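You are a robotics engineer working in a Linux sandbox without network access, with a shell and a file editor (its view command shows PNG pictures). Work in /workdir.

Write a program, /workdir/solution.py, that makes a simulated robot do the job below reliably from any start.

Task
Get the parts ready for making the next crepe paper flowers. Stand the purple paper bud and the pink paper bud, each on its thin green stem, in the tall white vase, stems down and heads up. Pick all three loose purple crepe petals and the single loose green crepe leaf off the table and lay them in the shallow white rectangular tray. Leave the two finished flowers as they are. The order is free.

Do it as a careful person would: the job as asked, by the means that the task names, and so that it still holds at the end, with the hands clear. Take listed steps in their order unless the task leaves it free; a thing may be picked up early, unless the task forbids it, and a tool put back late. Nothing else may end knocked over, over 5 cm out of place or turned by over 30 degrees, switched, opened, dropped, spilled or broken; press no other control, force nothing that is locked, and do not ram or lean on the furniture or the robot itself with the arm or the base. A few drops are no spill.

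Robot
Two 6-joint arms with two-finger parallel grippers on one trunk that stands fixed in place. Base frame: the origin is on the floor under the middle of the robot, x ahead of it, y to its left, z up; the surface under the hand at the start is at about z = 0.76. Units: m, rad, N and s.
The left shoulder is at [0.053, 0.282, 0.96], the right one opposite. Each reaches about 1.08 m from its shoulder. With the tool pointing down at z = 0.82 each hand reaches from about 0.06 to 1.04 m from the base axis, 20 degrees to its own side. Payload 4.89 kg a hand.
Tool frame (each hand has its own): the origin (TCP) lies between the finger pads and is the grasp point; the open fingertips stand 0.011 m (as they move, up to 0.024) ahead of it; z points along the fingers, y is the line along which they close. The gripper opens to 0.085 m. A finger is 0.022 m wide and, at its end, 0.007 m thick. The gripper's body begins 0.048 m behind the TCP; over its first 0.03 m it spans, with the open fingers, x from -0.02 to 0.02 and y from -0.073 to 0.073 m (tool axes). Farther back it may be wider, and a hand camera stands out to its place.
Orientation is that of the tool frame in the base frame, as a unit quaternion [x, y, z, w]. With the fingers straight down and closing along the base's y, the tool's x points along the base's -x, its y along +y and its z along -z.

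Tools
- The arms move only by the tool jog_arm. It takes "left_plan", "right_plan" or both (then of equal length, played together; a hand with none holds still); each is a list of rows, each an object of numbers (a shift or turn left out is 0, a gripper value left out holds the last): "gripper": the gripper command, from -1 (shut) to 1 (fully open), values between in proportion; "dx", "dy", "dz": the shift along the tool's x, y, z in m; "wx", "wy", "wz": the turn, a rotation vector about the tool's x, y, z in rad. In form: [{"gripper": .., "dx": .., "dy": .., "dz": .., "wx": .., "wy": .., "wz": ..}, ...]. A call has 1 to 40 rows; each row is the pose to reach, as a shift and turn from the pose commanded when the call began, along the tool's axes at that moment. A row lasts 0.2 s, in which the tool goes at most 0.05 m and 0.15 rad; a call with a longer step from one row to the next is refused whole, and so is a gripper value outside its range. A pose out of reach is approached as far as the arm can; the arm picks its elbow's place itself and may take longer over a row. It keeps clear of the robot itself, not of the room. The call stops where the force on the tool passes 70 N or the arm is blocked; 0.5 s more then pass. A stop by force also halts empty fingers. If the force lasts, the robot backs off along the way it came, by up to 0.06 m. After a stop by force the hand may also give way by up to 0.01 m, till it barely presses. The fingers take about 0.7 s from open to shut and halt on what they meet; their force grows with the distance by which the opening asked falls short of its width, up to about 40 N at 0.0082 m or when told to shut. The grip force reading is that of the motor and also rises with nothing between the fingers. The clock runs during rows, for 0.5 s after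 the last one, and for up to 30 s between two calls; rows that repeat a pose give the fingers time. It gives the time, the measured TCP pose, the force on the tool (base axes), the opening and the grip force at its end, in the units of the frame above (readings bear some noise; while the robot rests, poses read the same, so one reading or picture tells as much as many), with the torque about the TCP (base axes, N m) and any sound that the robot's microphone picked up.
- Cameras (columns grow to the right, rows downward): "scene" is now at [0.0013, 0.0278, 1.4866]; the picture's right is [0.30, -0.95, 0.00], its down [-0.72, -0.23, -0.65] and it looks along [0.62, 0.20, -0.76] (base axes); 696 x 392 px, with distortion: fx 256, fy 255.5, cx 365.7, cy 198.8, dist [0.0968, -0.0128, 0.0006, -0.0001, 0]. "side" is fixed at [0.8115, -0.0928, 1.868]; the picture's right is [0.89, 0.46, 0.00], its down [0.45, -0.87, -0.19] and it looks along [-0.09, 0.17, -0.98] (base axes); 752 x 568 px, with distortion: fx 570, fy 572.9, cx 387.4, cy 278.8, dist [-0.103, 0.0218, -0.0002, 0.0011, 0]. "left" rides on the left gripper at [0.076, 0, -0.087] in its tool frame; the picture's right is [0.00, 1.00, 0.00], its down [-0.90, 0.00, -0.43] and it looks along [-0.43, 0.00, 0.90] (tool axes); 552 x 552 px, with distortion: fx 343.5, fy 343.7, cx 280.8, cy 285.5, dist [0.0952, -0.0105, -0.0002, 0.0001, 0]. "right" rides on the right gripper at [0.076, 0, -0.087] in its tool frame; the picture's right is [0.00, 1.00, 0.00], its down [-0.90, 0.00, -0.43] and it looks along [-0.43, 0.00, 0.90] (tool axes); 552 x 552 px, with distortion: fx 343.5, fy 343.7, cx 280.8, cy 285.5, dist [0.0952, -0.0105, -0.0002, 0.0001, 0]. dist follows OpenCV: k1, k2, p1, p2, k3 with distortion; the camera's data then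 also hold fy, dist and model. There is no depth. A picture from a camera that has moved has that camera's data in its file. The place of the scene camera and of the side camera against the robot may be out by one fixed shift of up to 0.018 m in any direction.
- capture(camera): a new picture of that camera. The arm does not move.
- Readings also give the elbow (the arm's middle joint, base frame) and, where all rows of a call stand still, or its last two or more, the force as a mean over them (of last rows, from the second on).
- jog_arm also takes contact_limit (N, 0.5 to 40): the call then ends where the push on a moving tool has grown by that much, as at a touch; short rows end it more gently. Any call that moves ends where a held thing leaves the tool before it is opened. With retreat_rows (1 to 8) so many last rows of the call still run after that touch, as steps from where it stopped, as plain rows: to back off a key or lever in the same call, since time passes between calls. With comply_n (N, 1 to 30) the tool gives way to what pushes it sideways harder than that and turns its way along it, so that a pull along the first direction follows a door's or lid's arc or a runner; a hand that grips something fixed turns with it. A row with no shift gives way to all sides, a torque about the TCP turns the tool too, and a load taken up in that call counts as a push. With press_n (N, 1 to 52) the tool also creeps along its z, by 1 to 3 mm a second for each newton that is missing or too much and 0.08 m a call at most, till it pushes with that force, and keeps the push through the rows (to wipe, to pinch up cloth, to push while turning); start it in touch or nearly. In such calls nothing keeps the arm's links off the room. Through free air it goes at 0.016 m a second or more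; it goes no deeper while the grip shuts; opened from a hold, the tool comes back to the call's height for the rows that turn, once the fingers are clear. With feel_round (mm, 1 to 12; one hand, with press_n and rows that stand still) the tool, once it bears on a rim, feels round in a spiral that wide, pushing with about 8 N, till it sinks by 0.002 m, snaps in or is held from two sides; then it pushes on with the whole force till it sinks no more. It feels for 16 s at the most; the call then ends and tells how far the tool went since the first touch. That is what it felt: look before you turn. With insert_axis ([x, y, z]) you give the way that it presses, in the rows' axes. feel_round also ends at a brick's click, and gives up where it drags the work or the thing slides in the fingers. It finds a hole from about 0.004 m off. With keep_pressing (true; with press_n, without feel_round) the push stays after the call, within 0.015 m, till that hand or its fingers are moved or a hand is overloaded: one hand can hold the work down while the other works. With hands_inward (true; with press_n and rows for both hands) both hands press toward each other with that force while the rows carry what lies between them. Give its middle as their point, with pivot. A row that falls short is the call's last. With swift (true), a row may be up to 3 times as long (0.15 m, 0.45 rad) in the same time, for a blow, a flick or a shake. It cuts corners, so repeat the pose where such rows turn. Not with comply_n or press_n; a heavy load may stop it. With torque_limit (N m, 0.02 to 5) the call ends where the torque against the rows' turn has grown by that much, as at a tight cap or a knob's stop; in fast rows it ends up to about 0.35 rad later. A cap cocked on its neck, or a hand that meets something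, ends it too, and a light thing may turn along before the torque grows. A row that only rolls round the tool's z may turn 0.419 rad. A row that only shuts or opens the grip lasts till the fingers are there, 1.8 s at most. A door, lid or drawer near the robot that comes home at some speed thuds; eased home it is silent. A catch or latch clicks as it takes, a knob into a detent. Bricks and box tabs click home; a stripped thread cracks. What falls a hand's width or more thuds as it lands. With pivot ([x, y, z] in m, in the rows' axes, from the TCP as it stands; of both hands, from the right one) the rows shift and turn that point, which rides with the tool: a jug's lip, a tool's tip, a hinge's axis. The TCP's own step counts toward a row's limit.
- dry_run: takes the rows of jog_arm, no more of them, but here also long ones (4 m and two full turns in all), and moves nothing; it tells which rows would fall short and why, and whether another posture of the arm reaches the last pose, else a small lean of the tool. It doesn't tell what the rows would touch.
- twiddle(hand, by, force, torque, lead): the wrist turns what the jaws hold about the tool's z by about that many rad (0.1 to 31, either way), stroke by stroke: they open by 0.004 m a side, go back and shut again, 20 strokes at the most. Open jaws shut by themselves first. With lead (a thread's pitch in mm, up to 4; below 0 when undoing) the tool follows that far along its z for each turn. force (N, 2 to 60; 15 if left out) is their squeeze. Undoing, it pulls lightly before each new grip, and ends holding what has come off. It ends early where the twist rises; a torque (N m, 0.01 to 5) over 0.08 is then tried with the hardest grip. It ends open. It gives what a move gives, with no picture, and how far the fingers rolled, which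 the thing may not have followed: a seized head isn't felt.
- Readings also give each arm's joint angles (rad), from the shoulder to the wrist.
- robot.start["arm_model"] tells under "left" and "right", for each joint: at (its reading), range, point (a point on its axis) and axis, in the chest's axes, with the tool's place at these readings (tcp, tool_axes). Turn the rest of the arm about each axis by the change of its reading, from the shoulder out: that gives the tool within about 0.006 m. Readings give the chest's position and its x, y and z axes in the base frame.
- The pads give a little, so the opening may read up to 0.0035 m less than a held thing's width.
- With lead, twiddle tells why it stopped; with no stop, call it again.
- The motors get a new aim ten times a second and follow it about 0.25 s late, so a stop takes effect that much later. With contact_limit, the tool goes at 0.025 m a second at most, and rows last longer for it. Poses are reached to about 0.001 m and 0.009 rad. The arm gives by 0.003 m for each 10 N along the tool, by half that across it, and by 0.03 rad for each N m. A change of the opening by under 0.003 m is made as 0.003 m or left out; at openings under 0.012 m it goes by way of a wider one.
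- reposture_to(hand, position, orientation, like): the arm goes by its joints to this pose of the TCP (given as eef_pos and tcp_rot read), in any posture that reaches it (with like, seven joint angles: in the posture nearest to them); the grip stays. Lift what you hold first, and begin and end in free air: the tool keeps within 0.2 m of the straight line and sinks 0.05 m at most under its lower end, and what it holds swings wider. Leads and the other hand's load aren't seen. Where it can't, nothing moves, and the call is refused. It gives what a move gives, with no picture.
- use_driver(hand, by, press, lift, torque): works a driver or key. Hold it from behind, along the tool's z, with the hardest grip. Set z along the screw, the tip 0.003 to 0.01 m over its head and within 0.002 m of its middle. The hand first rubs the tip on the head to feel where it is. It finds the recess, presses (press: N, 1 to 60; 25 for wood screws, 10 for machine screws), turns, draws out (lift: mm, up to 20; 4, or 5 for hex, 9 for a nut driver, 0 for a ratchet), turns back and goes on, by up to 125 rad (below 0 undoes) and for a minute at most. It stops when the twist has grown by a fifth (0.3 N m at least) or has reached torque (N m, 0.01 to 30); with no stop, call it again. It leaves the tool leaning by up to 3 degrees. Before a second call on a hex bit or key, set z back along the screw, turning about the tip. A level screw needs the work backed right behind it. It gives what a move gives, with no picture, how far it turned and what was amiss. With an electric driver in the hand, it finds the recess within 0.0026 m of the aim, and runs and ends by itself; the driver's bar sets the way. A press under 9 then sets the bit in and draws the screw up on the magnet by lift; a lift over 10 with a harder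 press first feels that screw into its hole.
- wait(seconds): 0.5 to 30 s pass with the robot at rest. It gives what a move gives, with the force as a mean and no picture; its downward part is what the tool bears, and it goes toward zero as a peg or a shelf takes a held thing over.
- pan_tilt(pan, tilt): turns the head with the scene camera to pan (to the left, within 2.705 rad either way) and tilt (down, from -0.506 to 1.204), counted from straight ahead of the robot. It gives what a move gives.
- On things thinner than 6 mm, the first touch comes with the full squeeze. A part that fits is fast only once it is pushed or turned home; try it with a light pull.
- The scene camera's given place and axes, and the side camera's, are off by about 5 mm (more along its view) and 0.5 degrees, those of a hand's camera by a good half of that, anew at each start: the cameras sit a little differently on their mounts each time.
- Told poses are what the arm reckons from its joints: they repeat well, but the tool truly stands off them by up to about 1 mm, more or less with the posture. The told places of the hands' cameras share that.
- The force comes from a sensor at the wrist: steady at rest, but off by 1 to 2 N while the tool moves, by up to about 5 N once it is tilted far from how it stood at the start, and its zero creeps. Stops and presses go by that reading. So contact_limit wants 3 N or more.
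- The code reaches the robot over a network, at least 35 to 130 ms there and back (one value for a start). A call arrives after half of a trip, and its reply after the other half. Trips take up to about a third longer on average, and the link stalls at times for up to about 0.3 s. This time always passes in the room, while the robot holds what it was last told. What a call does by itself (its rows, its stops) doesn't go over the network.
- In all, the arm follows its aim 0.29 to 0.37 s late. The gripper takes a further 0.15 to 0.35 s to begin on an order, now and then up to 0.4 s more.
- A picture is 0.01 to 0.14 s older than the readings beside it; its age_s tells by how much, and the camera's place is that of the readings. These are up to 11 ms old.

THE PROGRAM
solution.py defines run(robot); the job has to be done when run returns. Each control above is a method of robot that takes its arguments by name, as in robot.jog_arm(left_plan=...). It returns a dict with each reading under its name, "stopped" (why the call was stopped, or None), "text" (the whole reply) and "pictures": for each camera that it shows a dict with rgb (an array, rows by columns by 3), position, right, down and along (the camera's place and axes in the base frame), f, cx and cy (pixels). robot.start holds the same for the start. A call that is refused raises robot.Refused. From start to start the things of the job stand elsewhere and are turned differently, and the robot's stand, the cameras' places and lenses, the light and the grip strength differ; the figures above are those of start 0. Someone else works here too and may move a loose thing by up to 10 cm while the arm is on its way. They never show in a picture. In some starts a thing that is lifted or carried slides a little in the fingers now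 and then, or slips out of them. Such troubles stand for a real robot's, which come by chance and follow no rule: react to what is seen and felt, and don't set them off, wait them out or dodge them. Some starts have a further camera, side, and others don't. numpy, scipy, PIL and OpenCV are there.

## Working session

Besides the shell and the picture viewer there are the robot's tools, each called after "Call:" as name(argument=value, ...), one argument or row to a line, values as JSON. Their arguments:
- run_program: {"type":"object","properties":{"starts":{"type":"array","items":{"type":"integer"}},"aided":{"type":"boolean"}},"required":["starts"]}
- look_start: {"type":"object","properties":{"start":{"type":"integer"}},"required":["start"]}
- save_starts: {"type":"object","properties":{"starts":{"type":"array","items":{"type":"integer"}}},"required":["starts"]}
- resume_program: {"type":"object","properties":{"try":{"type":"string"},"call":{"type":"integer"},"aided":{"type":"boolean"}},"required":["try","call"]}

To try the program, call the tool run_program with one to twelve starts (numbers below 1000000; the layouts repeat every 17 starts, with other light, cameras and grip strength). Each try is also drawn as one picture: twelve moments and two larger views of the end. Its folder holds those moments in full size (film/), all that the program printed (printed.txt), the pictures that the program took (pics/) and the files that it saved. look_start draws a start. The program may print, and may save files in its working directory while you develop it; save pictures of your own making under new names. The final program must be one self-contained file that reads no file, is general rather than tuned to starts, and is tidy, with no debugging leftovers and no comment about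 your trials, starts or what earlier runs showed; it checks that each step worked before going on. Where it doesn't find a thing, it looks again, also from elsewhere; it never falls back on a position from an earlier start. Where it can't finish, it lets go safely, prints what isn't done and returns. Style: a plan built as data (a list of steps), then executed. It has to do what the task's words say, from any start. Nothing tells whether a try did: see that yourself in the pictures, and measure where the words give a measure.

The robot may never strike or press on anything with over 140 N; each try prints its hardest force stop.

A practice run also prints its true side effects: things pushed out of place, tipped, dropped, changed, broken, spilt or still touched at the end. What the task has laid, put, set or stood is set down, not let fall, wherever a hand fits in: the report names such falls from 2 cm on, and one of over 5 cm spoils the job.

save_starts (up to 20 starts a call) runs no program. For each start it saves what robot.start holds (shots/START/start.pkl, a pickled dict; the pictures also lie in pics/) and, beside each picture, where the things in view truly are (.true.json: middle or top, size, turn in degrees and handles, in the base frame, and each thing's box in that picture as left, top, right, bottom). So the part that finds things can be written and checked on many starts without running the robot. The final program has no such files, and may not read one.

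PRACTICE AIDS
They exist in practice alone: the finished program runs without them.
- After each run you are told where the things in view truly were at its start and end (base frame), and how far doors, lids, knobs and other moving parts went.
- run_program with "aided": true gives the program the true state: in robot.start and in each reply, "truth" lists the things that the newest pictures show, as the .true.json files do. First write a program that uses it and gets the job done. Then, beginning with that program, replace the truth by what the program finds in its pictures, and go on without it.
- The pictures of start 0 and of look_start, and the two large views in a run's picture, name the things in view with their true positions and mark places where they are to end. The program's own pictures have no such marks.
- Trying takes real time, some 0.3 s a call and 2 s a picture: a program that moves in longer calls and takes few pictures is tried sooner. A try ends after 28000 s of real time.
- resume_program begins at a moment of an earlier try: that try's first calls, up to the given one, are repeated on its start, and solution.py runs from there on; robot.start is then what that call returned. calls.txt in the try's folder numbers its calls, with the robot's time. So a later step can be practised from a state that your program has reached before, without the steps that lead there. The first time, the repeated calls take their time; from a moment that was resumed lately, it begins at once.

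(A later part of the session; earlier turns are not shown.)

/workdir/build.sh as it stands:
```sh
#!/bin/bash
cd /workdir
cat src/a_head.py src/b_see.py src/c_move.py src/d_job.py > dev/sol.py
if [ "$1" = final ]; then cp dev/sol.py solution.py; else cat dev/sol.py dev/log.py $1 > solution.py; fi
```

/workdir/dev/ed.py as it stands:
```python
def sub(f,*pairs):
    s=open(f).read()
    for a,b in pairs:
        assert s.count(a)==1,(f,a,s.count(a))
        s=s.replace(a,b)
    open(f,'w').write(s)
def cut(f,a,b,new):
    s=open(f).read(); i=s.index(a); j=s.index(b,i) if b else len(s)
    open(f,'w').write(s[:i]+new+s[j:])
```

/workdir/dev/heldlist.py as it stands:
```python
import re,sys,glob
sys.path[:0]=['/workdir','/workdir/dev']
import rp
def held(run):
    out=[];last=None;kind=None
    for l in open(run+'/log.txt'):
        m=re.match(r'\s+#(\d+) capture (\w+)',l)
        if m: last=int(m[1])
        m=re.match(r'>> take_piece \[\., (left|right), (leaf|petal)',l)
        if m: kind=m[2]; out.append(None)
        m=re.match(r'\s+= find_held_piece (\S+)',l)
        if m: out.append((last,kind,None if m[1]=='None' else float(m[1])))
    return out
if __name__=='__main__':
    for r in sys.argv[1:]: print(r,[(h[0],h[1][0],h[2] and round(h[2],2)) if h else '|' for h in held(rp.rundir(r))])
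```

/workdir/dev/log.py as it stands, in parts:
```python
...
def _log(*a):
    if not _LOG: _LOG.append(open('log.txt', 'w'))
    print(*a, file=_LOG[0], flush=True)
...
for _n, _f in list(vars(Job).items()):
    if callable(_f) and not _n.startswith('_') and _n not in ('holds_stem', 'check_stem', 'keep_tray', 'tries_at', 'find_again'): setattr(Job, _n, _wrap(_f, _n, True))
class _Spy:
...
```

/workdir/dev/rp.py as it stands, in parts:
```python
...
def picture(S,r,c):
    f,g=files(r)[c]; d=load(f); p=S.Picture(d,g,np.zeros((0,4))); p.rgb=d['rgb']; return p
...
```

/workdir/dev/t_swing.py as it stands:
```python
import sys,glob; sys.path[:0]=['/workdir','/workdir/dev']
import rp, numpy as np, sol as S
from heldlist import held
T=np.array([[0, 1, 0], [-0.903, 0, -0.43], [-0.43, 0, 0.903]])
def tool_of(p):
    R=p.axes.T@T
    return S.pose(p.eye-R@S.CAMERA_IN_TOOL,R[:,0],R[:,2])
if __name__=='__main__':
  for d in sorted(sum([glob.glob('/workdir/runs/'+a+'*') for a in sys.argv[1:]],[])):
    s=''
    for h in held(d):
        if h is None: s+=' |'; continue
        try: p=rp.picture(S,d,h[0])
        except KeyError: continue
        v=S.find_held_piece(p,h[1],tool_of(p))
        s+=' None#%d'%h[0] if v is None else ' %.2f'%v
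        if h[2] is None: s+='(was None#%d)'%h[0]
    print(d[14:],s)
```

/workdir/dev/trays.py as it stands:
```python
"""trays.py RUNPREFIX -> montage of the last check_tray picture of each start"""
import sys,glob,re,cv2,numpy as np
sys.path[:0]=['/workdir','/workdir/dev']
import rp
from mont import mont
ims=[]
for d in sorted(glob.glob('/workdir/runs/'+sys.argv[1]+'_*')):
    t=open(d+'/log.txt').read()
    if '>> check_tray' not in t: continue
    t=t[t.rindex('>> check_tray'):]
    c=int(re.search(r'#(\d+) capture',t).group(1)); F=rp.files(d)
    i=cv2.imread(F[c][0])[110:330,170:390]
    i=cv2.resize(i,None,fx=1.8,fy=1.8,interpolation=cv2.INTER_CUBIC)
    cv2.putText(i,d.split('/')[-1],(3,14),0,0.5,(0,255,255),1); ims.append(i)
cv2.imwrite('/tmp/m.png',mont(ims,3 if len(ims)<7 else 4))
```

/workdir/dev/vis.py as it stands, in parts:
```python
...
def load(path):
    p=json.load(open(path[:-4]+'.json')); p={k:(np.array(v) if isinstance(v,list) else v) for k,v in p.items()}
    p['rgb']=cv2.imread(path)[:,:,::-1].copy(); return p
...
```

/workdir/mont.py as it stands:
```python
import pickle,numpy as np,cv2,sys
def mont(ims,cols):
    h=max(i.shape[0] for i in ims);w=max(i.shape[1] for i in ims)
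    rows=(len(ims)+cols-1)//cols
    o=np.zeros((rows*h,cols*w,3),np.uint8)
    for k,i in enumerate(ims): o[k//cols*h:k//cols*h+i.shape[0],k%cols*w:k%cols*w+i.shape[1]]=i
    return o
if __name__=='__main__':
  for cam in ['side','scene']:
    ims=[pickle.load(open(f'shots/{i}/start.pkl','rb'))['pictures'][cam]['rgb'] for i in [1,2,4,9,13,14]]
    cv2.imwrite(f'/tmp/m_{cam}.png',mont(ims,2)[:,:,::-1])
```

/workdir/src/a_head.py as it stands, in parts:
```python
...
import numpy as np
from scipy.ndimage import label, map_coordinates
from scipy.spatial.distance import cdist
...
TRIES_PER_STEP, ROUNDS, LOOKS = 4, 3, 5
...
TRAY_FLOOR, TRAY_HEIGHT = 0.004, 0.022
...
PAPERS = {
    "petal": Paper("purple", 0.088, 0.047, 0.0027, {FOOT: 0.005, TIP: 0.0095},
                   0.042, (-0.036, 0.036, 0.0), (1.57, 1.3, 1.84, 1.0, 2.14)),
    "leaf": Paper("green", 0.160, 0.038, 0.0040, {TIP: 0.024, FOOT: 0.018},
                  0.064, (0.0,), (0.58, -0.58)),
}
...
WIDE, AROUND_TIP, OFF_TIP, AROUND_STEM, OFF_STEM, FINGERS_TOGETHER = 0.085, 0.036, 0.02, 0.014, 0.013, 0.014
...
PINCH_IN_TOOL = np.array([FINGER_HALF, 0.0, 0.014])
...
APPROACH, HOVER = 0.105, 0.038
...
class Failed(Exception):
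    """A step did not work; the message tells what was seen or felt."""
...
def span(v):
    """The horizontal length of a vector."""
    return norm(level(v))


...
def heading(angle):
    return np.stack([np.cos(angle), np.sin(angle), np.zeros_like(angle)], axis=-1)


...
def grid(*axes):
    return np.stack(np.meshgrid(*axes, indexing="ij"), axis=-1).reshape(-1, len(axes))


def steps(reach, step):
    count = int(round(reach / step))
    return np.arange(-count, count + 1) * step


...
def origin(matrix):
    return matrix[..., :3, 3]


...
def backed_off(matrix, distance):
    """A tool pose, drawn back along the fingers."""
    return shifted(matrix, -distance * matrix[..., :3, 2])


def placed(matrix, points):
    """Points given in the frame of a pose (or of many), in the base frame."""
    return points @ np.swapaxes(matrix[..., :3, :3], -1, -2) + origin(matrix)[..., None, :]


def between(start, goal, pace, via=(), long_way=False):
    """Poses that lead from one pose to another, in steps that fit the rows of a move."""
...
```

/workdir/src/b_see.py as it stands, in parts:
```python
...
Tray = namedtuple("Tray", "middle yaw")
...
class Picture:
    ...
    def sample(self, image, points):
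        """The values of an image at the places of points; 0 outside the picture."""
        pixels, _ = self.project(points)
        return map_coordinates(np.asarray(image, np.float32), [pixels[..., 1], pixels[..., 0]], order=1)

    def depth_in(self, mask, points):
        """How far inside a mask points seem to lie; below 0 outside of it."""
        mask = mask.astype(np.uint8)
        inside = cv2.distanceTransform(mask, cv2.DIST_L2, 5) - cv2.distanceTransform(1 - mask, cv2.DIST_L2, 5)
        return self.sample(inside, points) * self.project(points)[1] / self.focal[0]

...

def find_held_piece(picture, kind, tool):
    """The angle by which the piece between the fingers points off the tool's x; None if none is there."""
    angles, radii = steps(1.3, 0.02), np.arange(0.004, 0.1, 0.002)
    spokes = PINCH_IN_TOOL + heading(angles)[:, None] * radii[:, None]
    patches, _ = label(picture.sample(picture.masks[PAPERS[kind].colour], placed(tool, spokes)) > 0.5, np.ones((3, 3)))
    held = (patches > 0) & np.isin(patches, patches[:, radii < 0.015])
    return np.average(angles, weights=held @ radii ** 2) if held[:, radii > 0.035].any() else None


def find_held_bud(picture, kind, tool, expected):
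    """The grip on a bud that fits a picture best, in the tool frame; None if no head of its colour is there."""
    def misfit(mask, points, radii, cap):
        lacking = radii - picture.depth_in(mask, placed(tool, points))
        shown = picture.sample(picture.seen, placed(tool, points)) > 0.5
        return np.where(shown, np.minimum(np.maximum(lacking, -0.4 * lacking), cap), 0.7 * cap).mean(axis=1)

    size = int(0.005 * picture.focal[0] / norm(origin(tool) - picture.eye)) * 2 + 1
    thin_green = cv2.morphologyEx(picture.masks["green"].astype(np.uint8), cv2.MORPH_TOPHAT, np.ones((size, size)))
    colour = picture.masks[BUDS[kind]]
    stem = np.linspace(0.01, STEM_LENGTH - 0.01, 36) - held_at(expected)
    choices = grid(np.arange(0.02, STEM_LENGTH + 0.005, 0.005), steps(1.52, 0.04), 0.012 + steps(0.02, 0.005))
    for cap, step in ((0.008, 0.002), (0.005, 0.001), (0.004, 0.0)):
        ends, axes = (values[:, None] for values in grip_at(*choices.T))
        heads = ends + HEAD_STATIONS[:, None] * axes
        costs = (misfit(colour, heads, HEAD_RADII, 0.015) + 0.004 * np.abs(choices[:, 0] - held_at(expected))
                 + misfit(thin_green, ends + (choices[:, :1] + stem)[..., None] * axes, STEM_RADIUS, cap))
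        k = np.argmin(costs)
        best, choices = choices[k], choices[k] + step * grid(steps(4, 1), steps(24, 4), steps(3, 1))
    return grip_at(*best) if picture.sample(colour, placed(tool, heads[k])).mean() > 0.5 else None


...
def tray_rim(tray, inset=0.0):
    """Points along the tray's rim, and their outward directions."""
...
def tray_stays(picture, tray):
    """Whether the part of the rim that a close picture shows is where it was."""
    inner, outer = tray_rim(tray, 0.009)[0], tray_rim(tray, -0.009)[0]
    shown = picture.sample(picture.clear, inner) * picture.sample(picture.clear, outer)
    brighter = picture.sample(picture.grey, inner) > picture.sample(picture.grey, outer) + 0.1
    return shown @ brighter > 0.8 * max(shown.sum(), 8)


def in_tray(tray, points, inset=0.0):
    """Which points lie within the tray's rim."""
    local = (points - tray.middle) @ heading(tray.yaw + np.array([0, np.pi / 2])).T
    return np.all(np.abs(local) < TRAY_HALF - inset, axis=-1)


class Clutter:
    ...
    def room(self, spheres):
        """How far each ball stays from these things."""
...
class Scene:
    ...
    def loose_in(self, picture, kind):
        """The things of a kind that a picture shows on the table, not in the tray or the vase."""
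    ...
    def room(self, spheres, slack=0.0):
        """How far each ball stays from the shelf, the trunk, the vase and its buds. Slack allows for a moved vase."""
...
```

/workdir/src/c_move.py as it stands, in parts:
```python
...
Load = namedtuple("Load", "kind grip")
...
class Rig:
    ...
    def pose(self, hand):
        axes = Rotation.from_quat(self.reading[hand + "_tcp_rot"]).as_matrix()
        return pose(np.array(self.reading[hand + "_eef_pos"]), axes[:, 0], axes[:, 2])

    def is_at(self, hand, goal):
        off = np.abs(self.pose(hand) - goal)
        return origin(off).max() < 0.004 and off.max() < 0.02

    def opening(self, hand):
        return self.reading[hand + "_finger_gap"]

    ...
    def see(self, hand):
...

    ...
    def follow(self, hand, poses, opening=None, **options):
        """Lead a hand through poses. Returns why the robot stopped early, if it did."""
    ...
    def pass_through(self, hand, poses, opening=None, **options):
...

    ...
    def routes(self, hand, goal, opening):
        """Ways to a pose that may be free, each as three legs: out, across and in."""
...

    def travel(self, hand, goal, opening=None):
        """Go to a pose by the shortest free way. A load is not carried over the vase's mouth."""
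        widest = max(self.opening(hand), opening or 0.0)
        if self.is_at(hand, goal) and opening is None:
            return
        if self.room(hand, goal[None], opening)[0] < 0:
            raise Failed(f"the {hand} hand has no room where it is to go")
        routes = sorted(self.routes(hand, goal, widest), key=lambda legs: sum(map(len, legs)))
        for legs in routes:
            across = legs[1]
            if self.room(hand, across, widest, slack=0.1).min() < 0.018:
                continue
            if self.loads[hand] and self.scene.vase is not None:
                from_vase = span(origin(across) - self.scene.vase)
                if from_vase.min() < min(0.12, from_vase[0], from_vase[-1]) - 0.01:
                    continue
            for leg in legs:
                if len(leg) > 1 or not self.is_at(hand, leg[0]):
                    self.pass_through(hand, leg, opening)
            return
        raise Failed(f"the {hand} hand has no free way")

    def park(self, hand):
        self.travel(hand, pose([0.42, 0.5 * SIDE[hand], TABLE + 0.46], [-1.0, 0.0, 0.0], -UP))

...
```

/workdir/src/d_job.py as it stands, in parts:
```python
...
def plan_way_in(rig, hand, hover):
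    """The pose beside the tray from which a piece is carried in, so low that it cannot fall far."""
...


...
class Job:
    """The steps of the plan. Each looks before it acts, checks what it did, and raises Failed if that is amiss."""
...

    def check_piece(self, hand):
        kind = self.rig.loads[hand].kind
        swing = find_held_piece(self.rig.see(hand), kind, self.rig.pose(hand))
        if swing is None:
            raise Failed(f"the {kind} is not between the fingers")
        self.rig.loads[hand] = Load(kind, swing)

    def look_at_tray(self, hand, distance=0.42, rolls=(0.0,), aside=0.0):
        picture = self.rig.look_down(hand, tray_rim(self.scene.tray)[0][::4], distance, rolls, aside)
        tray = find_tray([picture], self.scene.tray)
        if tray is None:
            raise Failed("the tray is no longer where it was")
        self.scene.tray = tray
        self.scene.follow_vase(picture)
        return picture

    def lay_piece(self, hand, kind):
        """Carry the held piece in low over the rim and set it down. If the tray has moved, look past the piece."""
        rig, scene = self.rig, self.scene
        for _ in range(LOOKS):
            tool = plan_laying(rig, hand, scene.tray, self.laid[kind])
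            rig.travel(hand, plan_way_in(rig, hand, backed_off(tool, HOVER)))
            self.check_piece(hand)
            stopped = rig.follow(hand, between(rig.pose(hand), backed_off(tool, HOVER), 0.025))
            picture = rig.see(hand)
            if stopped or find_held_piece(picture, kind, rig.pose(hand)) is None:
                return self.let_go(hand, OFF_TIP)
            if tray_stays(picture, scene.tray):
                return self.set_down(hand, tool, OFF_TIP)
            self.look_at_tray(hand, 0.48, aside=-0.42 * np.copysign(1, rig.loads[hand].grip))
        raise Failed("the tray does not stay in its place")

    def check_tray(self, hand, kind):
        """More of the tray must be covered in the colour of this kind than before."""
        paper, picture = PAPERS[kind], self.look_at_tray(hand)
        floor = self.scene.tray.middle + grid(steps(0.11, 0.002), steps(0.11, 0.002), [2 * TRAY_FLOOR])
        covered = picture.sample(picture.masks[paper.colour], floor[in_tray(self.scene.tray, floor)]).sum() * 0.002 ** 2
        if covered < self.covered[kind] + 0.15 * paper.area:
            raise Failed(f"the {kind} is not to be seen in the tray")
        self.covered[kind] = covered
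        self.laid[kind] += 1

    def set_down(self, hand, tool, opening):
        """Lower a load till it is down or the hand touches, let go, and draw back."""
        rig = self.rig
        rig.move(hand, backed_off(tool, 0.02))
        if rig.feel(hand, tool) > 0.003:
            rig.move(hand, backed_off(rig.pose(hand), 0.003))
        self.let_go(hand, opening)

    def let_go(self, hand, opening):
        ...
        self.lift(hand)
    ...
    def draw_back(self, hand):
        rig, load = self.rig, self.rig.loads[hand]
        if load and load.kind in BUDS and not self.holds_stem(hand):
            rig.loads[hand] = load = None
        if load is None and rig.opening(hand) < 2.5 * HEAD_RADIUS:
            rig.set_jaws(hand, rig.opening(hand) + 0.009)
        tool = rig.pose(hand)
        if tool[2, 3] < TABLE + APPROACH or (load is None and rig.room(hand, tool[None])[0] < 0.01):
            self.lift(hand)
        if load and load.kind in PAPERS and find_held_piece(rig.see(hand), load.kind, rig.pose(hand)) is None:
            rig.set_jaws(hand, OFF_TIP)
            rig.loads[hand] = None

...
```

```bash
cd /workdir; cat > /tmp/e.py <<'E'
import sys; sys.path.insert(0,'/workdir/dev')
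from ed import *
sub('src/a_head.py',("from scipy.ndimage import label, map_coordinates","from scipy.ndimage import map_coordinates"))
cut('src/b_see.py','def find_held_piece','def find_held_bud','''def find_held_piece(picture, kind, tool, before):
    """The angle by which the piece between the fingers points off the tool's x; None if none is there.

    Other pieces may show behind it, so the midline that is nearest to the angle it had before is taken.
    """
    angles, radii = steps(1.3, 0.02), np.arange(0.006, 0.72 * PAPERS[kind].length, 0.002)
    spokes = placed(tool, PINCH_IN_TOOL + heading(angles)[:, None] * radii[:, None])
    inside = picture.depth_in(picture.masks[PAPERS[kind].colour], spokes)
    if inside[:, (radii > 0.012) & (radii < 0.035)].max(axis=0).min() <= 0:
        return None
    midline = np.clip(inside, 0, np.minimum(0.4 * radii, 0.012)) @ radii
    return angles[np.argmax(midline / midline.max() - 0.4 * np.abs(angles - before))]


''')
sub('dev/t_swing.py',("s+=' |'; continue","s+=' |'; b=0; continue"),("tool_of(p))\n","tool_of(p),b); b=b if v is None else v\n"))
E
python /tmp/e.py; ./build.sh; python dev/t_swing.py 023 024 025
```

```text
023_start171  | 0.04 0.02 0.02 | -0.10 0.00 0.00 | 0.10 0.10 0.10
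023_start175  | -0.04 -0.08 -0.08 | 0.10 0.08 0.08 | 0.10 0.04 0.04
023_start177  | 0.06 0.08 0.08 | 0.08 0.10 0.10 | | | |
023_start179  | -0.02 -0.02 -0.04 | 0.12 0.18 0.10 | -0.08 -0.04 0.00
023_start180  | 0.10 0.12 0.12 | 0.00 0.12 0.12 | 0.10 0.10 0.12
023_start182  | -0.22 -0.24 -0.24 | -0.06 -0.04 -0.04 | 0.08 0.02 0.02
024_start177  | 0.06 0.04 0.04 | 0.00 0.00 0.00 | -0.08 -0.10 -0.10 | -0.32 -0.46 -0.56 -0.56 -0.56 -0.56 -0.42 -0.56 -0.66 -0.66 -0.70 -0.44 | 0.02 -0.04 -0.04
024_start194  | -0.02 0.00 0.00 | 0.12 0.12 0.12 | 0.12 0.12 0.12 | 0.00 -0.44 -0.30 -0.44 -0.48
024_start200  | -0.12 -0.34 -0.34 | -0.06 -0.28 -0.28 | 0.02 0.28 0.28 | -0.04 -0.04 -0.04
024_start201  | -0.14 -0.04 -0.02 | -0.02 -0.02 -0.02 | 0.04 0.36 0.36 0.36 0.36 | 0.10 0.08 0.08
024_start202  | -0.02 -0.18 -0.20 | 0.12 -0.02 -0.02 | -0.08 -0.08 -0.08 | -0.06 0.00 0.00
024_start203  | -0.32 -0.12 -0.12 | 0.12 0.12 0.12 | 0.04 0.04 0.04 | -0.06 -0.04 -0.04 -0.04 | 0.20 0.10 0.08
024_start204  | -0.14 -0.14 -0.14 | 0.14 0.16 0.16 | -0.10 -0.12 -0.12 | -0.10 -0.10 -0.10
024_start205  | -0.06 -0.40 -0.40 | -0.08 -0.10 -0.10 | 0.14 0.26 0.26 | 0.16 0.14 0.14
024_start206  | 0.08 0.06 0.06 | 0.10 0.02 0.00 | 0.06 0.06 0.06 0.08 0.08 0.08 0.08 | -0.10 -0.08 -0.08
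024_start211  | -0.42 -0.64 -0.64 | 0.10 0.10 0.10 0.10 0.10 0.10 0.10 | 0.10 0.10 0.10 | -0.10 -0.26 -0.34 -0.28 -0.28
025_start217  | 0.02 0.06 0.06 | -0.10 -0.12 -0.12 | 0.00 -0.10 -0.10 | 0.08 0.08 0.08
025_start220  | 0.06 -0.86 -0.86 | -0.18 -0.18 -0.18 -0.14 -0.14 -0.14 -0.14 | -0.02 -0.02 -0.02 -0.24 -0.24 -0.26 -0.26 | 0.08 0.12 0.12 0.12 0.12 0.12 0.12 0.12 0.12 0.12 0.12 0.12 | -0.02 -0.10 -0.10 -0.10 -0.12 -0.10 -0.12 -0.12 -0.12 -0.10 -0.10 -0.12 | -0.04 -0.02 0.14 -0.06 -0.12
025_start222  | 0.08 0.08 | -0.06 -0.08 -0.08 | -0.08 -0.16 -0.16 -0.16 -0.16 | 0.04 0.04 0.10 0.16 0.16 | -0.08 -0.08(was None#175) -0.14 | -0.04 -0.06 -0.06 -0.04 -0.04
025_start224  | -0.06 -0.32 -0.32 | 0.10 -0.02 -0.02 | -0.20 -0.60 -0.60 -0.40 -0.40 | 0.02 0.02 0.04 0.20 0.22
025_start226  | 0.06 -0.06 -0.06 | -0.12 -0.12 -0.12 -0.14 -0.14 | 0.12 0.12 0.12 0.12 0.12 | 0.14 0.12 0.12 -0.38 -0.48
025_start229  | -0.14 -0.32 -0.32 | 0.00 -0.08 -0.08 -0.08 -0.08 | 0.08 0.00 -0.02 -0.02 -0.02 -0.04 -0.04 | 0.08 -0.68 -0.26
025_start231  | -0.06 -0.10 -0.10 | -0.04 -0.04 -0.04 | 0.02 0.28 0.28 | 0.02 0.04 0.04 -0.32 -0.44
025_start233  | -0.18 -0.30 -0.32 | -0.04 -0.08 -0.08 | 0.08 0.06 0.06 0.12 0.14 | 0.06 0.02 0.00
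```

```bash
cd /workdir; cat > /tmp/e.py <<'E'
import sys; sys.path.insert(0,'/workdir/dev')
from ed import *
sub('src/b_see.py',("""    shown = picture.sample(picture.clear, inner) * picture.sample(picture.clear, outer)
""","""    bare = picture.clear & ~picture.masks["purple"] & ~picture.masks["green"]
    shown = picture.sample(bare, inner) * picture.sample(bare, outer)
"""))
cut('src/c_move.py','    def travel(','    def park(','''    def travel(self, hand, goal, opening=None):
        """Go to a pose by the shortest free way; with a load, if possible by one that keeps off the vase's mouth."""
        def cost(legs):
            rows = sum(map(len, legs))
            if self.loads[hand] is None or self.scene.vase is None:
                return rows
            from_vase = span(origin(legs[1]) - self.scene.vase)
            return rows + 100 * (from_vase.min() < min(0.12, from_vase[0], from_vase[-1]) - 0.01)

        widest = max(self.opening(hand), opening or 0.0)
        if self.is_at(hand, goal) and opening is None:
            return
        if self.room(hand, goal[None], opening)[0] < 0:
            raise Failed(f"the {hand} hand has no room where it is to go")
        for legs in sorted(self.routes(hand, goal, widest), key=cost):
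            if self.room(hand, legs[1], widest, slack=0.1).min() > 0.018:
                for leg in legs:
                    if len(leg) > 1 or not self.is_at(hand, leg[0]):
                        self.pass_through(hand, leg, opening)
                return
        raise Failed(f"the {hand} hand has no free way")

''')
cut('src/d_job.py','    def check_piece(','    def look_at_tray(','''    def piece_swung(self, hand, picture):
        """By how much the held piece has turned since it was last seen; None if it is gone."""
        kind, before = self.rig.loads[hand]
        swing = find_held_piece(picture, kind, self.rig.pose(hand), before)
        if swing is None:
            return None
        self.rig.loads[hand] = Load(kind, swing)
        return abs(swing - before)

    def check_piece(self, hand):
        swung = self.piece_swung(hand, self.rig.see(hand))
        if swung is None:
            raise Failed(f"the {self.rig.loads[hand].kind} is not between the fingers")
        return swung

''')
cut('src/d_job.py','    def lay_piece(','    def set_down(','''    def lay_piece(self, hand, kind):
        """Carry the held piece in low over the rim and set it down. If the tray has moved, look past the piece."""
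        rig, scene, tray_confirmed = self.rig, self.scene, False
        for _ in range(2 * LOOKS):
            tool = plan_laying(rig, hand, scene.tray, self.laid[kind])
            rig.travel(hand, plan_way_in(rig, hand, backed_off(tool, HOVER)))
            if self.check_piece(hand) > 0.15:
                continue
            stopped = rig.follow(hand, between(rig.pose(hand), backed_off(tool, HOVER), 0.025))
            picture = rig.see(hand)
            swung = self.piece_swung(hand, picture)
            if stopped or swung is None:
                return self.let_go(hand, OFF_TIP)
            if not (tray_confirmed or tray_stays(picture, scene.tray)):
                rim = tray_rim(scene.tray)[0]
                self.look_at_tray(hand, 0.48, aside=-0.42 * np.copysign(1, rig.loads[hand].grip))
                tray_confirmed = span(tray_rim(scene.tray)[0] - rim).max() < 0.006
            elif swung < (0.45 if self.laid[kind] else 0.2):
                return self.set_down(hand, tool, OFF_TIP)
        raise Failed(f"the {kind} does not come to hang over its place in the tray")

    def check_tray(self, hand, kind):
        """More of the tray must be covered in the colour of this kind than before, and no piece lie on the rim."""
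        paper, picture, tray = PAPERS[kind], self.look_at_tray(hand), self.scene.tray
        if any(in_tray(tray, piece.outline).mean() > 0.1 for piece in self.scene.loose_in(picture, kind)):
            raise Failed(f"the {kind} lies on the rim of the tray")
        floor = tray.middle + grid(steps(0.11, 0.002), steps(0.11, 0.002), [2 * TRAY_FLOOR])
        covered = picture.sample(picture.masks[paper.colour], floor[in_tray(tray, floor)]).sum() * 0.002 ** 2
        if covered < self.covered[kind] + 0.15 * paper.area:
            raise Failed(f"the {kind} is not to be seen in the tray")
        self.covered[kind] = covered
        self.laid[kind] += 1

''')
sub('src/d_job.py',("""        if load and load.kind in PAPERS and find_held_piece(rig.see(hand), load.kind, rig.pose(hand)) is None:""",
"""        if load and load.kind in PAPERS and self.piece_swung(hand, rig.see(hand)) is None:"""))
sub('dev/log.py',("'tries_at', 'find_again')","'tries_at', 'find_again', 'piece_swung')"))
E
python /tmp/e.py; cat > dev/x_rim.py <<'E'

import random
_R = random.SystemRandom()
_MAXF = 7
_pl = plan_laying
_bad = {}
def plan_laying(rig, hand, tray, count):
    kind = rig.loads[hand].kind
    if _bad.get(kind):
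        tray = Tray(tray.middle + _bad[kind][0], tray.yaw + _bad[kind][1])
    return _pl(rig, hand, tray, count)
_done = set()
_lp = Job.lay_piece
def _lay(self, hand, kind):
    if kind not in _done:
        _done.add(kind); t = self.scene.tray
        side = _R.choice([-1, 1])
        _bad[kind] = (np.zeros(3), 1.0 * side) if kind == 'leaf' and _R.random() < 0.5 else (side * _R.uniform(0.03, 0.055) * heading(t.yaw + np.pi / 2), 0)
        _log('CHAOS rim', kind, _bad[kind])
    try: _lp(self, hand, kind)
    finally: _bad[kind] = None
Job.lay_piece = _lay
PLAN = PLAN[:3]
ROUNDS = 1
E
./build.sh dev/x_rim.py; python -c "import solution"
```

```text
(no output)
```

Call:
run_program(
  starts=[171,172,173,175,176,179],
  aided=true,
)

```text
start 171: the program ran to its end; ended at 189 s after 114 calls; force stops 0; side effects: none; picture: runs/026_start171/film.png
truly, at the start (base frame, m): paper bud middle [0.884, -0.024, 0.767], turned -88.0 degrees; tall vase middle [0.66, -0.251, 0.855], turned -66.0 degrees; paper bud middle [0.925, -0.019, 0.767], turned -91.0 degrees; crepe petal middle [0.837, -0.364, 0.761], its own corners [[0.824, -0.339, 0.762], [0.818, -0.379, 0.762], [0.853, -0.383, 0.762], [0.855, -0.342, 0.762]], 100% lying open; petal tray middle [0.537, 0.05, 0.771], turned -5.0 degrees; crepe petal middle [0.667, -0.118, 0.761], its own corners [[0.641, -0.13, 0.762], [0.681, -0.139, 0.762], [0.687, -0.103, 0.762], [0.646, -0.098, 0.761]], 100% lying open; crepe petal middle [0.763, 0.006, 0.761], its own corners [[0.741, -0.012, 0.762], [0.781, -0.011, 0.762], [0.778, 0.025, 0.762], [0.738, 0.02, 0.761]], 100% lying open; crepe leaf middle [0.6, -0.4, 0.762], its own corners [[0.557, -0.414, 0.76], [0.631, -0.414, 0.76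], [0.63, -0.386, 0.766], [0.556, -0.39, 0.766]], 100% lying open
truly, at the end (base frame, m): paper bud middle [0.884, -0.024, 0.767], turned -88.0 degrees; tall vase middle [0.66, -0.251, 0.855], turned -66.0 degrees; paper bud middle [0.925, -0.019, 0.767], turned -91.0 degrees; crepe petal middle [0.837, -0.364, 0.761], its own corners [[0.824, -0.339, 0.762], [0.818, -0.379, 0.762], [0.853, -0.383, 0.762], [0.855, -0.342, 0.762]], 100% lying open; petal tray middle [0.537, 0.05, 0.771], turned -5.0 degrees; crepe petal middle [0.566, 0.03, 0.779], its own corners [[0.564, 0.057, 0.78], [0.548, 0.022, 0.768], [0.577, 0.011, 0.773], [0.584, 0.05, 0.783]], 92% lying open; crepe petal middle [0.497, 0.038, 0.771], its own corners [[0.508, 0.015, 0.767], [0.513, 0.055, 0.768], [0.48, 0.054, 0.767], [0.485, 0.014, 0.767]], 94% lying open; crepe leaf middle [0.533, 0.047, 0.769], its own corners [[0.49, 0.054, 0.764], [0.556, 0.023, 0.769], [0.567, 0.045, 0.774], [0.499, 0.076, 0.772]], 100% lying open
truly, parts that move: glue gun switch turns from -12 (shut) to 12 (open) degrees: -12 at the start, -12 to -12 on the way, -12 at the end; glue gun trigger turns from 0 (shut) to 18 (open) degrees: -0 at the start, -0 to -0 on the way, -0 at the end; wire stand turns from 0 (shut) to 95 (open) degrees: 0.1 at the start, 0.1 to 0.1 on the way, 0.1 at the end; pliers handle turns from 0 (shut) to 24 (open) degrees: 12 at the start, 12 to 12 on the way, 12 at the end
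Not done: lay in tray: petal

start 172: the program ran to its end; ended at 313 s after 193 calls; force stops 0; side effects: none; picture: runs/026_start172/film.png
truly, at the start (base frame, m): paper bud middle [0.884, 0.026, 0.767], turned -88.0 degrees; tall vase middle [0.735, -0.237, 0.855], turned -89.0 degrees; paper bud middle [0.925, 0.031, 0.767], turned -91.0 degrees; crepe petal middle [0.837, -0.314, 0.761], its own corners [[0.824, -0.289, 0.762], [0.818, -0.329, 0.762], [0.853, -0.333, 0.762], [0.855, -0.292, 0.762]], 100% lying open; petal tray middle [0.475, -0.082, 0.771], turned -18.0 degrees; crepe petal middle [0.667, -0.068, 0.761], its own corners [[0.641, -0.08, 0.762], [0.681, -0.089, 0.762], [0.687, -0.053, 0.762], [0.646, -0.048, 0.761]], 100% lying open; crepe petal middle [0.763, 0.056, 0.761], its own corners [[0.741, 0.038, 0.762], [0.781, 0.039, 0.762], [0.778, 0.075, 0.762], [0.738, 0.07, 0.761]], 100% lying open; crepe leaf middle [0.6, -0.35, 0.762], its own corners [[0.557, -0.364, 0.76], [0.631, -0.364, 0.76], [0.63, -0.336, 0.766], [0.556, -0.34, 0.766]], 100% lying open
truly, at the end (base frame, m): paper bud middle [0.884, 0.026, 0.767], turned -88.0 degrees; tall vase middle [0.735, -0.237, 0.855], turned -89.0 degrees; paper bud middle [0.925, 0.031, 0.767], turned -91.0 degrees; crepe petal middle [0.438, -0.071, 0.776], its own corners [[0.43, -0.045, 0.774], [0.424, -0.084, 0.766], [0.445, -0.089, 0.767], [0.456, -0.051, 0.776]], 87% lying open; petal tray middle [0.475, -0.083, 0.771], turned -18.0 degrees; crepe petal middle [0.502, -0.099, 0.779], its own corners [[0.503, -0.074, 0.769], [0.482, -0.108, 0.772], [0.51, -0.121, 0.781], [0.522, -0.083, 0.774]], 88% lying open; crepe petal middle [0.447, -0.04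, 0.776], its own corners [[0.451, -0.063, 0.765], [0.466, -0.027, 0.776], [0.436, -0.019, 0.776], [0.43, -0.058, 0.765]], 88% lying open; crepe leaf middle [0.47, -0.093, 0.769], its own corners [[0.427, -0.099, 0.769], [0.5, -0.109, 0.773], [0.503, -0.084, 0.768], [0.43, -0.075, 0.765]], 100% lying open
truly, parts that move: glue gun switch turns from -12 (shut) to 12 (open) degrees: -12 at the start, -12 to -12 on the way, -12 at the end; glue gun trigger turns from 0 (shut) to 18 (open) degrees: -0 at the start, -0 to -0 on the way, -0 at the end; wire stand turns from 0 (shut) to 95 (open) degrees: 0.1 at the start, 0.1 to 0.1 on the way, 0.1 at the end; pliers handle turns from 0 (shut) to 24 (open) degrees: 12 at the start, 12 to 12 on the way, 12 at the end
leaf: the leaf is not to be seen in the tray
petal: the petal lies on the rim of the tray
The petals and the leaf lie in the tray, and both buds stand in the vase.

start 173: the program ran to its end; ended at 377 s after 241 calls; force stops 0; side effects: none; picture: runs/026_start173/film.png
truly, at the start (base frame, m): paper bud middle [0.884, 0.076, 0.767], turned -88.0 degrees; tall vase middle [0.784, -0.054, 0.855], turned 74.0 degrees; paper bud middle [0.925, 0.081, 0.767], turned -91.0 degrees; crepe petal middle [0.837, -0.264, 0.761], its own corners [[0.824, -0.239, 0.762], [0.818, -0.279, 0.762], [0.853, -0.283, 0.762], [0.855, -0.242, 0.762]], 100% lying open; petal tray middle [0.449, 0.13, 0.771], turned 52.0 degrees; crepe petal middle [0.667, -0.018, 0.761], its own corners [[0.641, -0.029, 0.762], [0.681, -0.039, 0.762], [0.687, -0.003, 0.762], [0.646, 0.002, 0.761]], 100% lying open; crepe petal middle [0.763, 0.106, 0.761], its own corners [[0.741, 0.088, 0.762], [0.781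, 0.09, 0.762], [0.778, 0.125, 0.762], [0.738, 0.12, 0.761]], 100% lying open; crepe leaf middle [0.6, -0.3, 0.762], its own corners [[0.557, -0.314, 0.76], [0.631, -0.313, 0.76], [0.63, -0.286, 0.766], [0.557, -0.29, 0.766]], 100% lying open
truly, at the end (base frame, m): paper bud middle [0.884, 0.076, 0.767], turned -88.0 degrees; tall vase middle [0.784, -0.054, 0.855], turned 74.0 degrees; paper bud middle [0.925, 0.081, 0.767], turned -91.0 degrees; crepe petal middle [0.38, 0.157, 0.778], its own corners [[0.363, 0.137, 0.774], [0.397, 0.151, 0.792], [0.393, 0.174, 0.769], [0.359, 0.154, 0.762]], 69% lying open; petal tray middle [0.45, 0.13, 0.771], turned 52.0 degrees; crepe petal middle [0.436, 0.094, 0.775], its own corners [[0.41, 0.1, 0.776], [0.438, 0.07, 0.77], [0.458, 0.096, 0.765], [0.424, 0.118, 0.772]], 95% lying open; crepe petal middle [0.41, 0.092, 0.77], its own corners [[0.437, 0.096, 0.765], [0.401, 0.114, 0.767], [0.389, 0.082, 0.766], [0.428, 0.071, 0.766]], 100% lying open; crepe leaf middle [0.447, 0.131, 0.769], its own corners [[0.407, 0.112, 0.764], [0.48, 0.124, 0.769], [0.475, 0.149, 0.773], [0.403, 0.136, 0.77]], 100% lying open
truly, parts that move: glue gun switch turns from -12 (shut) to 12 (open) degrees: -12 at the start, -12 to -12 on the way, -12 at the end; glue gun trigger turns from 0 (shut) to 18 (open) degrees: -0 at the start, -0 to -0 on the way, -0 at the end; wire stand turns from 0 (shut) to 95 (open) degrees: 0.1 at the start, 0.1 to 0.1 on the way, 0.1 at the end; pliers handle turns from 0 (shut) to 24 (open) degrees: 12 at the start, 12 to 12 on the way, 12 at the end; top right bits cabinet drawer slides from 0 (shut) to 94 (open) mm: 0 at the start, 0 to 0 on the way, 0 at the end; second right bits cabinet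 drawer slides from 0 (shut) to 94 (open) mm: 0 at the start, 0 to 0 on the way, 0 at the end; top third bits cabinet drawer slides from 0 (shut) to 94 (open) mm: 0 at the start, 0 to 0 on the way, 0 at the end
petal: the petal lies on the rim of the tray
petal: the petal lies on the rim of the tray
petal: the petal lies on the rim of the tray
petal: no loose petal is to be seen
petal: there is no room to take the piece or to slide it clear
petal: there is no room to take the piece or to slide it clear
petal: there is no room to take the piece or to slide it clear
petal: there is no room to take the piece or to slide it clear
Not done: lay in tray: petal
Not done: lay in tray: petal

start 175: the program ran to its end; ended at 380 s after 229 calls; force stops 0; side effects: none; picture: runs/026_start175/film.png
truly, at the start (base frame, m): paper bud middle [0.834, 0.176, 0.767], turned -88.0 degrees; tall vase middle [0.657, -0.103, 0.855], turned -37.0 degrees; paper bud middle [0.875, 0.181, 0.767], turned -91.0 degrees; crepe petal middle [0.787, -0.164, 0.761], its own corners [[0.774, -0.139, 0.762], [0.768, -0.179, 0.762], [0.803, -0.183, 0.762], [0.805, -0.142, 0.762]], 100% lying open; petal tray middle [0.417, 0.156, 0.771], turned -35.0 degrees; crepe petal middle [0.617, 0.082, 0.761], its own corners [[0.591, 0.071, 0.762], [0.631, 0.061, 0.762], [0.637, 0.097, 0.762], [0.596, 0.102, 0.761]], 100% lying open; crepe petal middle [0.713, 0.206, 0.761], its own corners [[0.691, 0.188, 0.762], [0.731, 0.19, 0.762], [0.728, 0.225, 0.762], [0.688, 0.22, 0.761]], 100% lying open; crepe leaf middle [0.55, -0.2, 0.762], its own corners [[0.507, -0.214, 0.76], [0.581, -0.213, 0.76], [0.58, -0.186, 0.766], [0.507, -0.19, 0.766]], 100% lying open
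truly, at the end (base frame, m): paper bud middle [0.834, 0.176, 0.767], turned -88.0 degrees; tall vase middle [0.657, -0.103, 0.855], turned -37.0 degrees; paper bud middle [0.875, 0.181, 0.767], turned -91.0 degrees; crepe petal middle [0.372, 0.183, 0.777], its own corners [[0.385, 0.205, 0.777], [0.352, 0.186, 0.766], [0.371, 0.162, 0.772], [0.393, 0.19, 0.787]], 84% lying open; petal tray middle [0.414, 0.157, 0.771], turned -34.0 degrees; crepe petal middle [0.38, 0.181, 0.773], its own corners [[0.377, 0.154, 0.767], [0.404, 0.183, 0.775], [0.377, 0.205, 0.773], [0.354, 0.173, 0.765]], 100% lying open; crepe petal middle [0.381, 0.185, 0.772], its own corners [[0.379, 0.158, 0.767], [0.405, 0.188, 0.775], [0.377, 0.21, 0.773], [0.355, 0.176, 0.765]], 100% lying open; crepe leaf middle [0.419, 0.154, 0.77], its own corners [[0.388, 0.185, 0.769], [0.422, 0.12, 0.772], [0.446, 0.135, 0.771], [0.405, 0.196, 0.769]], 100% lying open
truly, parts that move: glue gun trigger turns from 0 (shut) to 18 (open) degrees: -0 at the start, -0 to -0 on the way, -0 at the end; glue gun switch turns from -12 (shut) to 12 (open) degrees: -12 at the start, -12 to -12 on the way, -12 at the end; wire stand turns from 0 (shut) to 95 (open) degrees: 0.1 at the start, 0.1 to 0.1 on the way, 0.1 at the end; top right bits cabinet drawer slides from 0 (shut) to 94 (open) mm: 0 at the start, 0 to 0 on the way, 0 at the end
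petal: the petal lies on the rim of the tray
petal: the petal lies on the rim of the tray
petal: the petal lies on the rim of the tray
petal: the fingers met something above the table
petal: the fingers met something above the table
Not done: lay in tray: petal

start 176: the program ran to its end; ended at 168 s after 104 calls; force stops 0; side effects: petal is still touched; picture: runs/026_start176/film.png
truly, at the start (base frame, m): paper bud middle [0.934, 0.126, 0.767], turned -88.0 degrees; tall vase middle [0.768, -0.057, 0.855], turned 60.0 degrees; paper bud middle [0.975, 0.131, 0.767], turned -91.0 degrees; crepe petal middle [0.887, -0.214, 0.761], its own corners [[0.874, -0.189, 0.762], [0.868, -0.229, 0.762], [0.903, -0.233, 0.762], [0.905, -0.192, 0.762]], 100% lying open; petal tray middle [0.541, -0.017, 0.771], turned -16.0 degrees; crepe petal middle [0.717, 0.032, 0.761], its own corners [[0.691, 0.021, 0.762], [0.731, 0.011, 0.762], [0.737, 0.047, 0.762], [0.696, 0.052, 0.761]], 100% lying open; crepe petal middle [0.813, 0.156, 0.761], its own corners [[0.791, 0.138, 0.762], [0.831, 0.14, 0.762], [0.828, 0.175, 0.762], [0.788, 0.17, 0.761]], 100% lying open; crepe leaf middle [0.65, -0.25, 0.762], its own corners [[0.607, -0.264, 0.76], [0.681, -0.263, 0.76], [0.68, -0.236, 0.766], [0.607, -0.24, 0.766]], 100% lying open
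truly, at the end (base frame, m): paper bud middle [0.934, 0.126, 0.767], turned -88.0 degrees; tall vase middle [0.768, -0.057, 0.855], turned 60.0 degrees; paper bud middle [0.975, 0.131, 0.767], turned -91.0 degrees; crepe petal middle [0.887, -0.214, 0.761], its own corners [[0.874, -0.189, 0.762], [0.868, -0.229, 0.762], [0.903, -0.233, 0.762], [0.905, -0.192, 0.762]], 100% lying open; petal tray middle [0.541, -0.017, 0.771], turned -16.0 degrees; crepe petal middle [0.714, 0.03, 0.896], its own corners [[0.693, 0.027, 0.881], [0.728, 0.012, 0.895], [0.734, 0.042, 0.899], [0.696, 0.044, 0.883]], 76% lying open; crepe petal middle [0.516, 0.023, 0.776], its own corners [[0.521, 0.0, 0.764], [0.536, 0.036, 0.776], [0.504, 0.043, 0.776], [0.499, 0.004, 0.765]], 93% lying open; crepe leaf middle [0.529, -0.04, 0.769], its own corners [[0.488, -0.056, 0.764], [0.561, -0.047, 0.77], [0.557, -0.031, 0.778], [0.485, -0.033, 0.771]], 97% lying open; ball tool middle [1.025, 0.128, 0.765], turned -86.0 degrees; florist wire middle [0.81, 0.403, 0.761]; florist wire middle [0.81, 0.424, 0.761]; pink paper flower middle [1.075, -0.261, 0.792], turned -90.0 degrees
truly, parts that move: glue gun switch turns from -12 (shut) to 12 (open) degrees: -12 at the start, -12 to -12 on the way, -12 at the end; glue gun trigger turns from 0 (shut) to 18 (open) degrees: -0 at the start, -0 to -0 on the way, -0 at the end; wire stand turns from 0 (shut) to 95 (open) degrees: 0.1 at the start, 0.1 to 0.1 on the way, 0.1 at the end; pliers handle turns from 0 (shut) to 24 (open) degrees: 12 at the start, 12 to 12 on the way, 12 at the end
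petal: the petal lies on the rim of the tray
petal: the left hand has no free way
left hand: the left hand has no free way
left hand: the left hand has no free way
petal: the left hand has no free way
left hand: the left hand has no free way
left hand: the left hand has no free way
petal: the left hand has no free way
left hand: the left hand has no free way
left hand: the left hand has no free way
petal: the left hand has no free way
left hand: the left hand has no free way
left hand: the left hand has no free way
petal: the left hand has no free way
left hand: the left hand has no free way
left hand: the left hand has no free way
petal: the left hand has no free way
left hand: the left hand has no free way
left hand: the left hand has no free way
petal: the left hand has no free way
ABORT

start 179: the program ran to its end; ended at 239 s after 147 calls; force stops 0; side effects: none; picture: runs/026_start179/film.png
truly, at the start (base frame, m): paper bud middle [0.784, -0.024, 0.767], turned -88.0 degrees; tall vase middle [0.858, -0.219, 0.855], turned 176.0 degrees; paper bud middle [0.825, -0.019, 0.767], turned -91.0 degrees; crepe petal middle [0.737, -0.364, 0.761], its own corners [[0.724, -0.339, 0.762], [0.718, -0.379, 0.762], [0.753, -0.383, 0.762], [0.755, -0.342, 0.762]], 100% lying open; petal tray middle [0.524, -0.248, 0.771], turned -12.0 degrees; crepe petal middle [0.567, -0.118, 0.761], its own corners [[0.541, -0.129, 0.762], [0.581, -0.139, 0.762], [0.587, -0.103, 0.762], [0.546, -0.098, 0.761]], 100% lying open; crepe petal middle [0.663, 0.006, 0.761], its own corners [[0.641, -0.012, 0.762], [0.681, -0.01, 0.762], [0.678, 0.025, 0.762], [0.638, 0.02, 0.761]], 100% lying open; crepe leaf middle [0.5, -0.4, 0.762], its own corners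 [[0.457, -0.414, 0.76], [0.531, -0.413, 0.76], [0.53, -0.386, 0.766], [0.457, -0.39, 0.766]], 100% lying open; glue gun switch middle [0.673, -0.622, 0.797], turned to -12.0 degrees (shut -12.0, open 12.0); glue gun middle [0.713, -0.638, 0.821], turned -90.0 degrees
truly, at the end (base frame, m): paper bud middle [0.784, -0.024, 0.767], turned -88.0 degrees; tall vase middle [0.858, -0.219, 0.855], turned 176.0 degrees; paper bud middle [0.825, -0.019, 0.767], turned -91.0 degrees; crepe petal middle [0.556, -0.265, 0.767], its own corners [[0.542, -0.241, 0.765], [0.538, -0.281, 0.765], [0.573, -0.282, 0.765], [0.571, -0.241, 0.765]], 100% lying open; petal tray middle [0.524, -0.248, 0.771], turned -12.0 degrees; crepe petal middle [0.563, -0.267, 0.772], its own corners [[0.552, -0.243, 0.77], [0.546, -0.283, 0.768], [0.578, -0.284, 0.766], [0.575, -0.243, 0.768]], 95% lying open; crepe petal middle [0.477, -0.209, 0.775], its own corners [[0.483, -0.233, 0.765], [0.497, -0.197, 0.777], [0.465, -0.189, 0.775], [0.461, -0.228, 0.765]], 94% lying open; crepe leaf middle [0.501, -0.242, 0.769], its own corners [[0.472, -0.276, 0.771], [0.532, -0.233, 0.776], [0.519, -0.213, 0.768], [0.459, -0.256, 0.764]], 100% lying open
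truly, parts that move: glue gun switch turns from -12 (shut) to 12 (open) degrees: -12 at the start, -12 to -12 on the way, -12 at the end; glue gun trigger turns from 0 (shut) to 18 (open) degrees: -0 at the start, -0 to -0 on the way, -0 at the end; wire stand turns from 0 (shut) to 95 (open) degrees: 0.1 at the start, 0.1 to 0.1 on the way, 0.1 at the end; pliers handle turns from 0 (shut) to 24 (open) degrees: 12 at the start, 12 to 12 on the way, 12 at the end; top right bits cabinet drawer slides from 0 (shut) to 94 (open) mm: 0 at the start, 0 to 0 on the way, 0 at the end
petal: the petal lies on the rim of the tray
The petals and the leaf lie in the tray, and both buds stand in the vase.
```

```bash
cd /workdir; grep -n -E "FAILED|CHAOS" runs/026_start176/log.txt | head -5; awk '/no free way/{print NR; exit}' runs/026_start176/log.txt; n=$(awk '/no free way/{print NR; exit}' runs/026_start176/log.txt); sed -n "$((n-45)),$((n+10))p" runs/026_start176/log.txt | grep -v truth | cut -c1-220; python dev/trays.py 026
```

```text
226:CHAOS rim leaf (array([-0.0091, -0.0335, -0.    ]), 0)
355:CHAOS rim petal (array([0.0128, 0.0457, 0.    ]), 0)
410:!! FAILED Failed('the petal lies on the rim of the tray')
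522:!! FAILED Failed('the left hand has no free way')
545:!! FAILED Failed('the left hand has no free way')
522
  = find_vase [ 0.77  -0.061  0.76 ] (0.0s)
  = look_closer [Piece([0.7169 0.0311],170deg,90x46), .] (0.2s)
   #90 left 13 rows  t 150.7 [0.5457, 0.0404, 0.8879] gap 0.0355 F [0.0, 0.4, 0.0] 
   #91 left 3 rows  t 153.0 [0.6667, 0.0398, 0.8888] gap 0.0355 F [-0.1, -0.3, 0.0] 
   #92 capture left
>> land [., left, Pose([0.6663 0.0407 0.783 ],x[ 0.98 -0.18  0.  ],z[-0. -0. -1.])]
   #93 left 4 rows  t 154.8 [0.6661, 0.0404, 0.7989] gap 0.0355 F [-0.2, 0.0, 0.8] 
   #94 left 6 rows {'contact_limit': 3} t 156.7 [0.6662, 0.0406, 0.783] gap 0.0355 F [-0.4, 0.2, 0.8] stopped in row 6 (left hand): the force on the tool changed by as much as was asked; the commanded pose now lies on th
>> pinch [., left, petal]
   #95 left 2 rows {'press_n': 4} t 163.1 [0.6657, 0.0404, 0.7839] gap 0.0016 F [-0.1, 0.3, 2.9] 
   #96 left 5 rows {'contact_limit': 10} t 164.9 [0.6658, 0.0406, 0.8006] gap 0.0016 F [-0.1, 0.4, -0.3] 
>> lift [., left]
   #97 left 6 rows  t 166.8 [0.666, 0.0407, 0.9058] gap 0.0016 F [-0.3, 0.0, -0.4] 
>> check_piece [., left]
   #98 capture left
  = find_held_piece 0.02 (0.0s)
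  = check_piece 0.02 (0.0s)
>> lay_piece [., left, petal]
  = plan_laying Pose([ 0.4945 -0.0532  0.792 ],x[0.24 0.97 0.  ],z[ 0.  0. -1.]) (0.0s)
!! FAILED Failed('the left hand has no free way')
>> get_clear [.]
>> draw_back [., right]
>> draw_back [., left]
   #99 capture left
```

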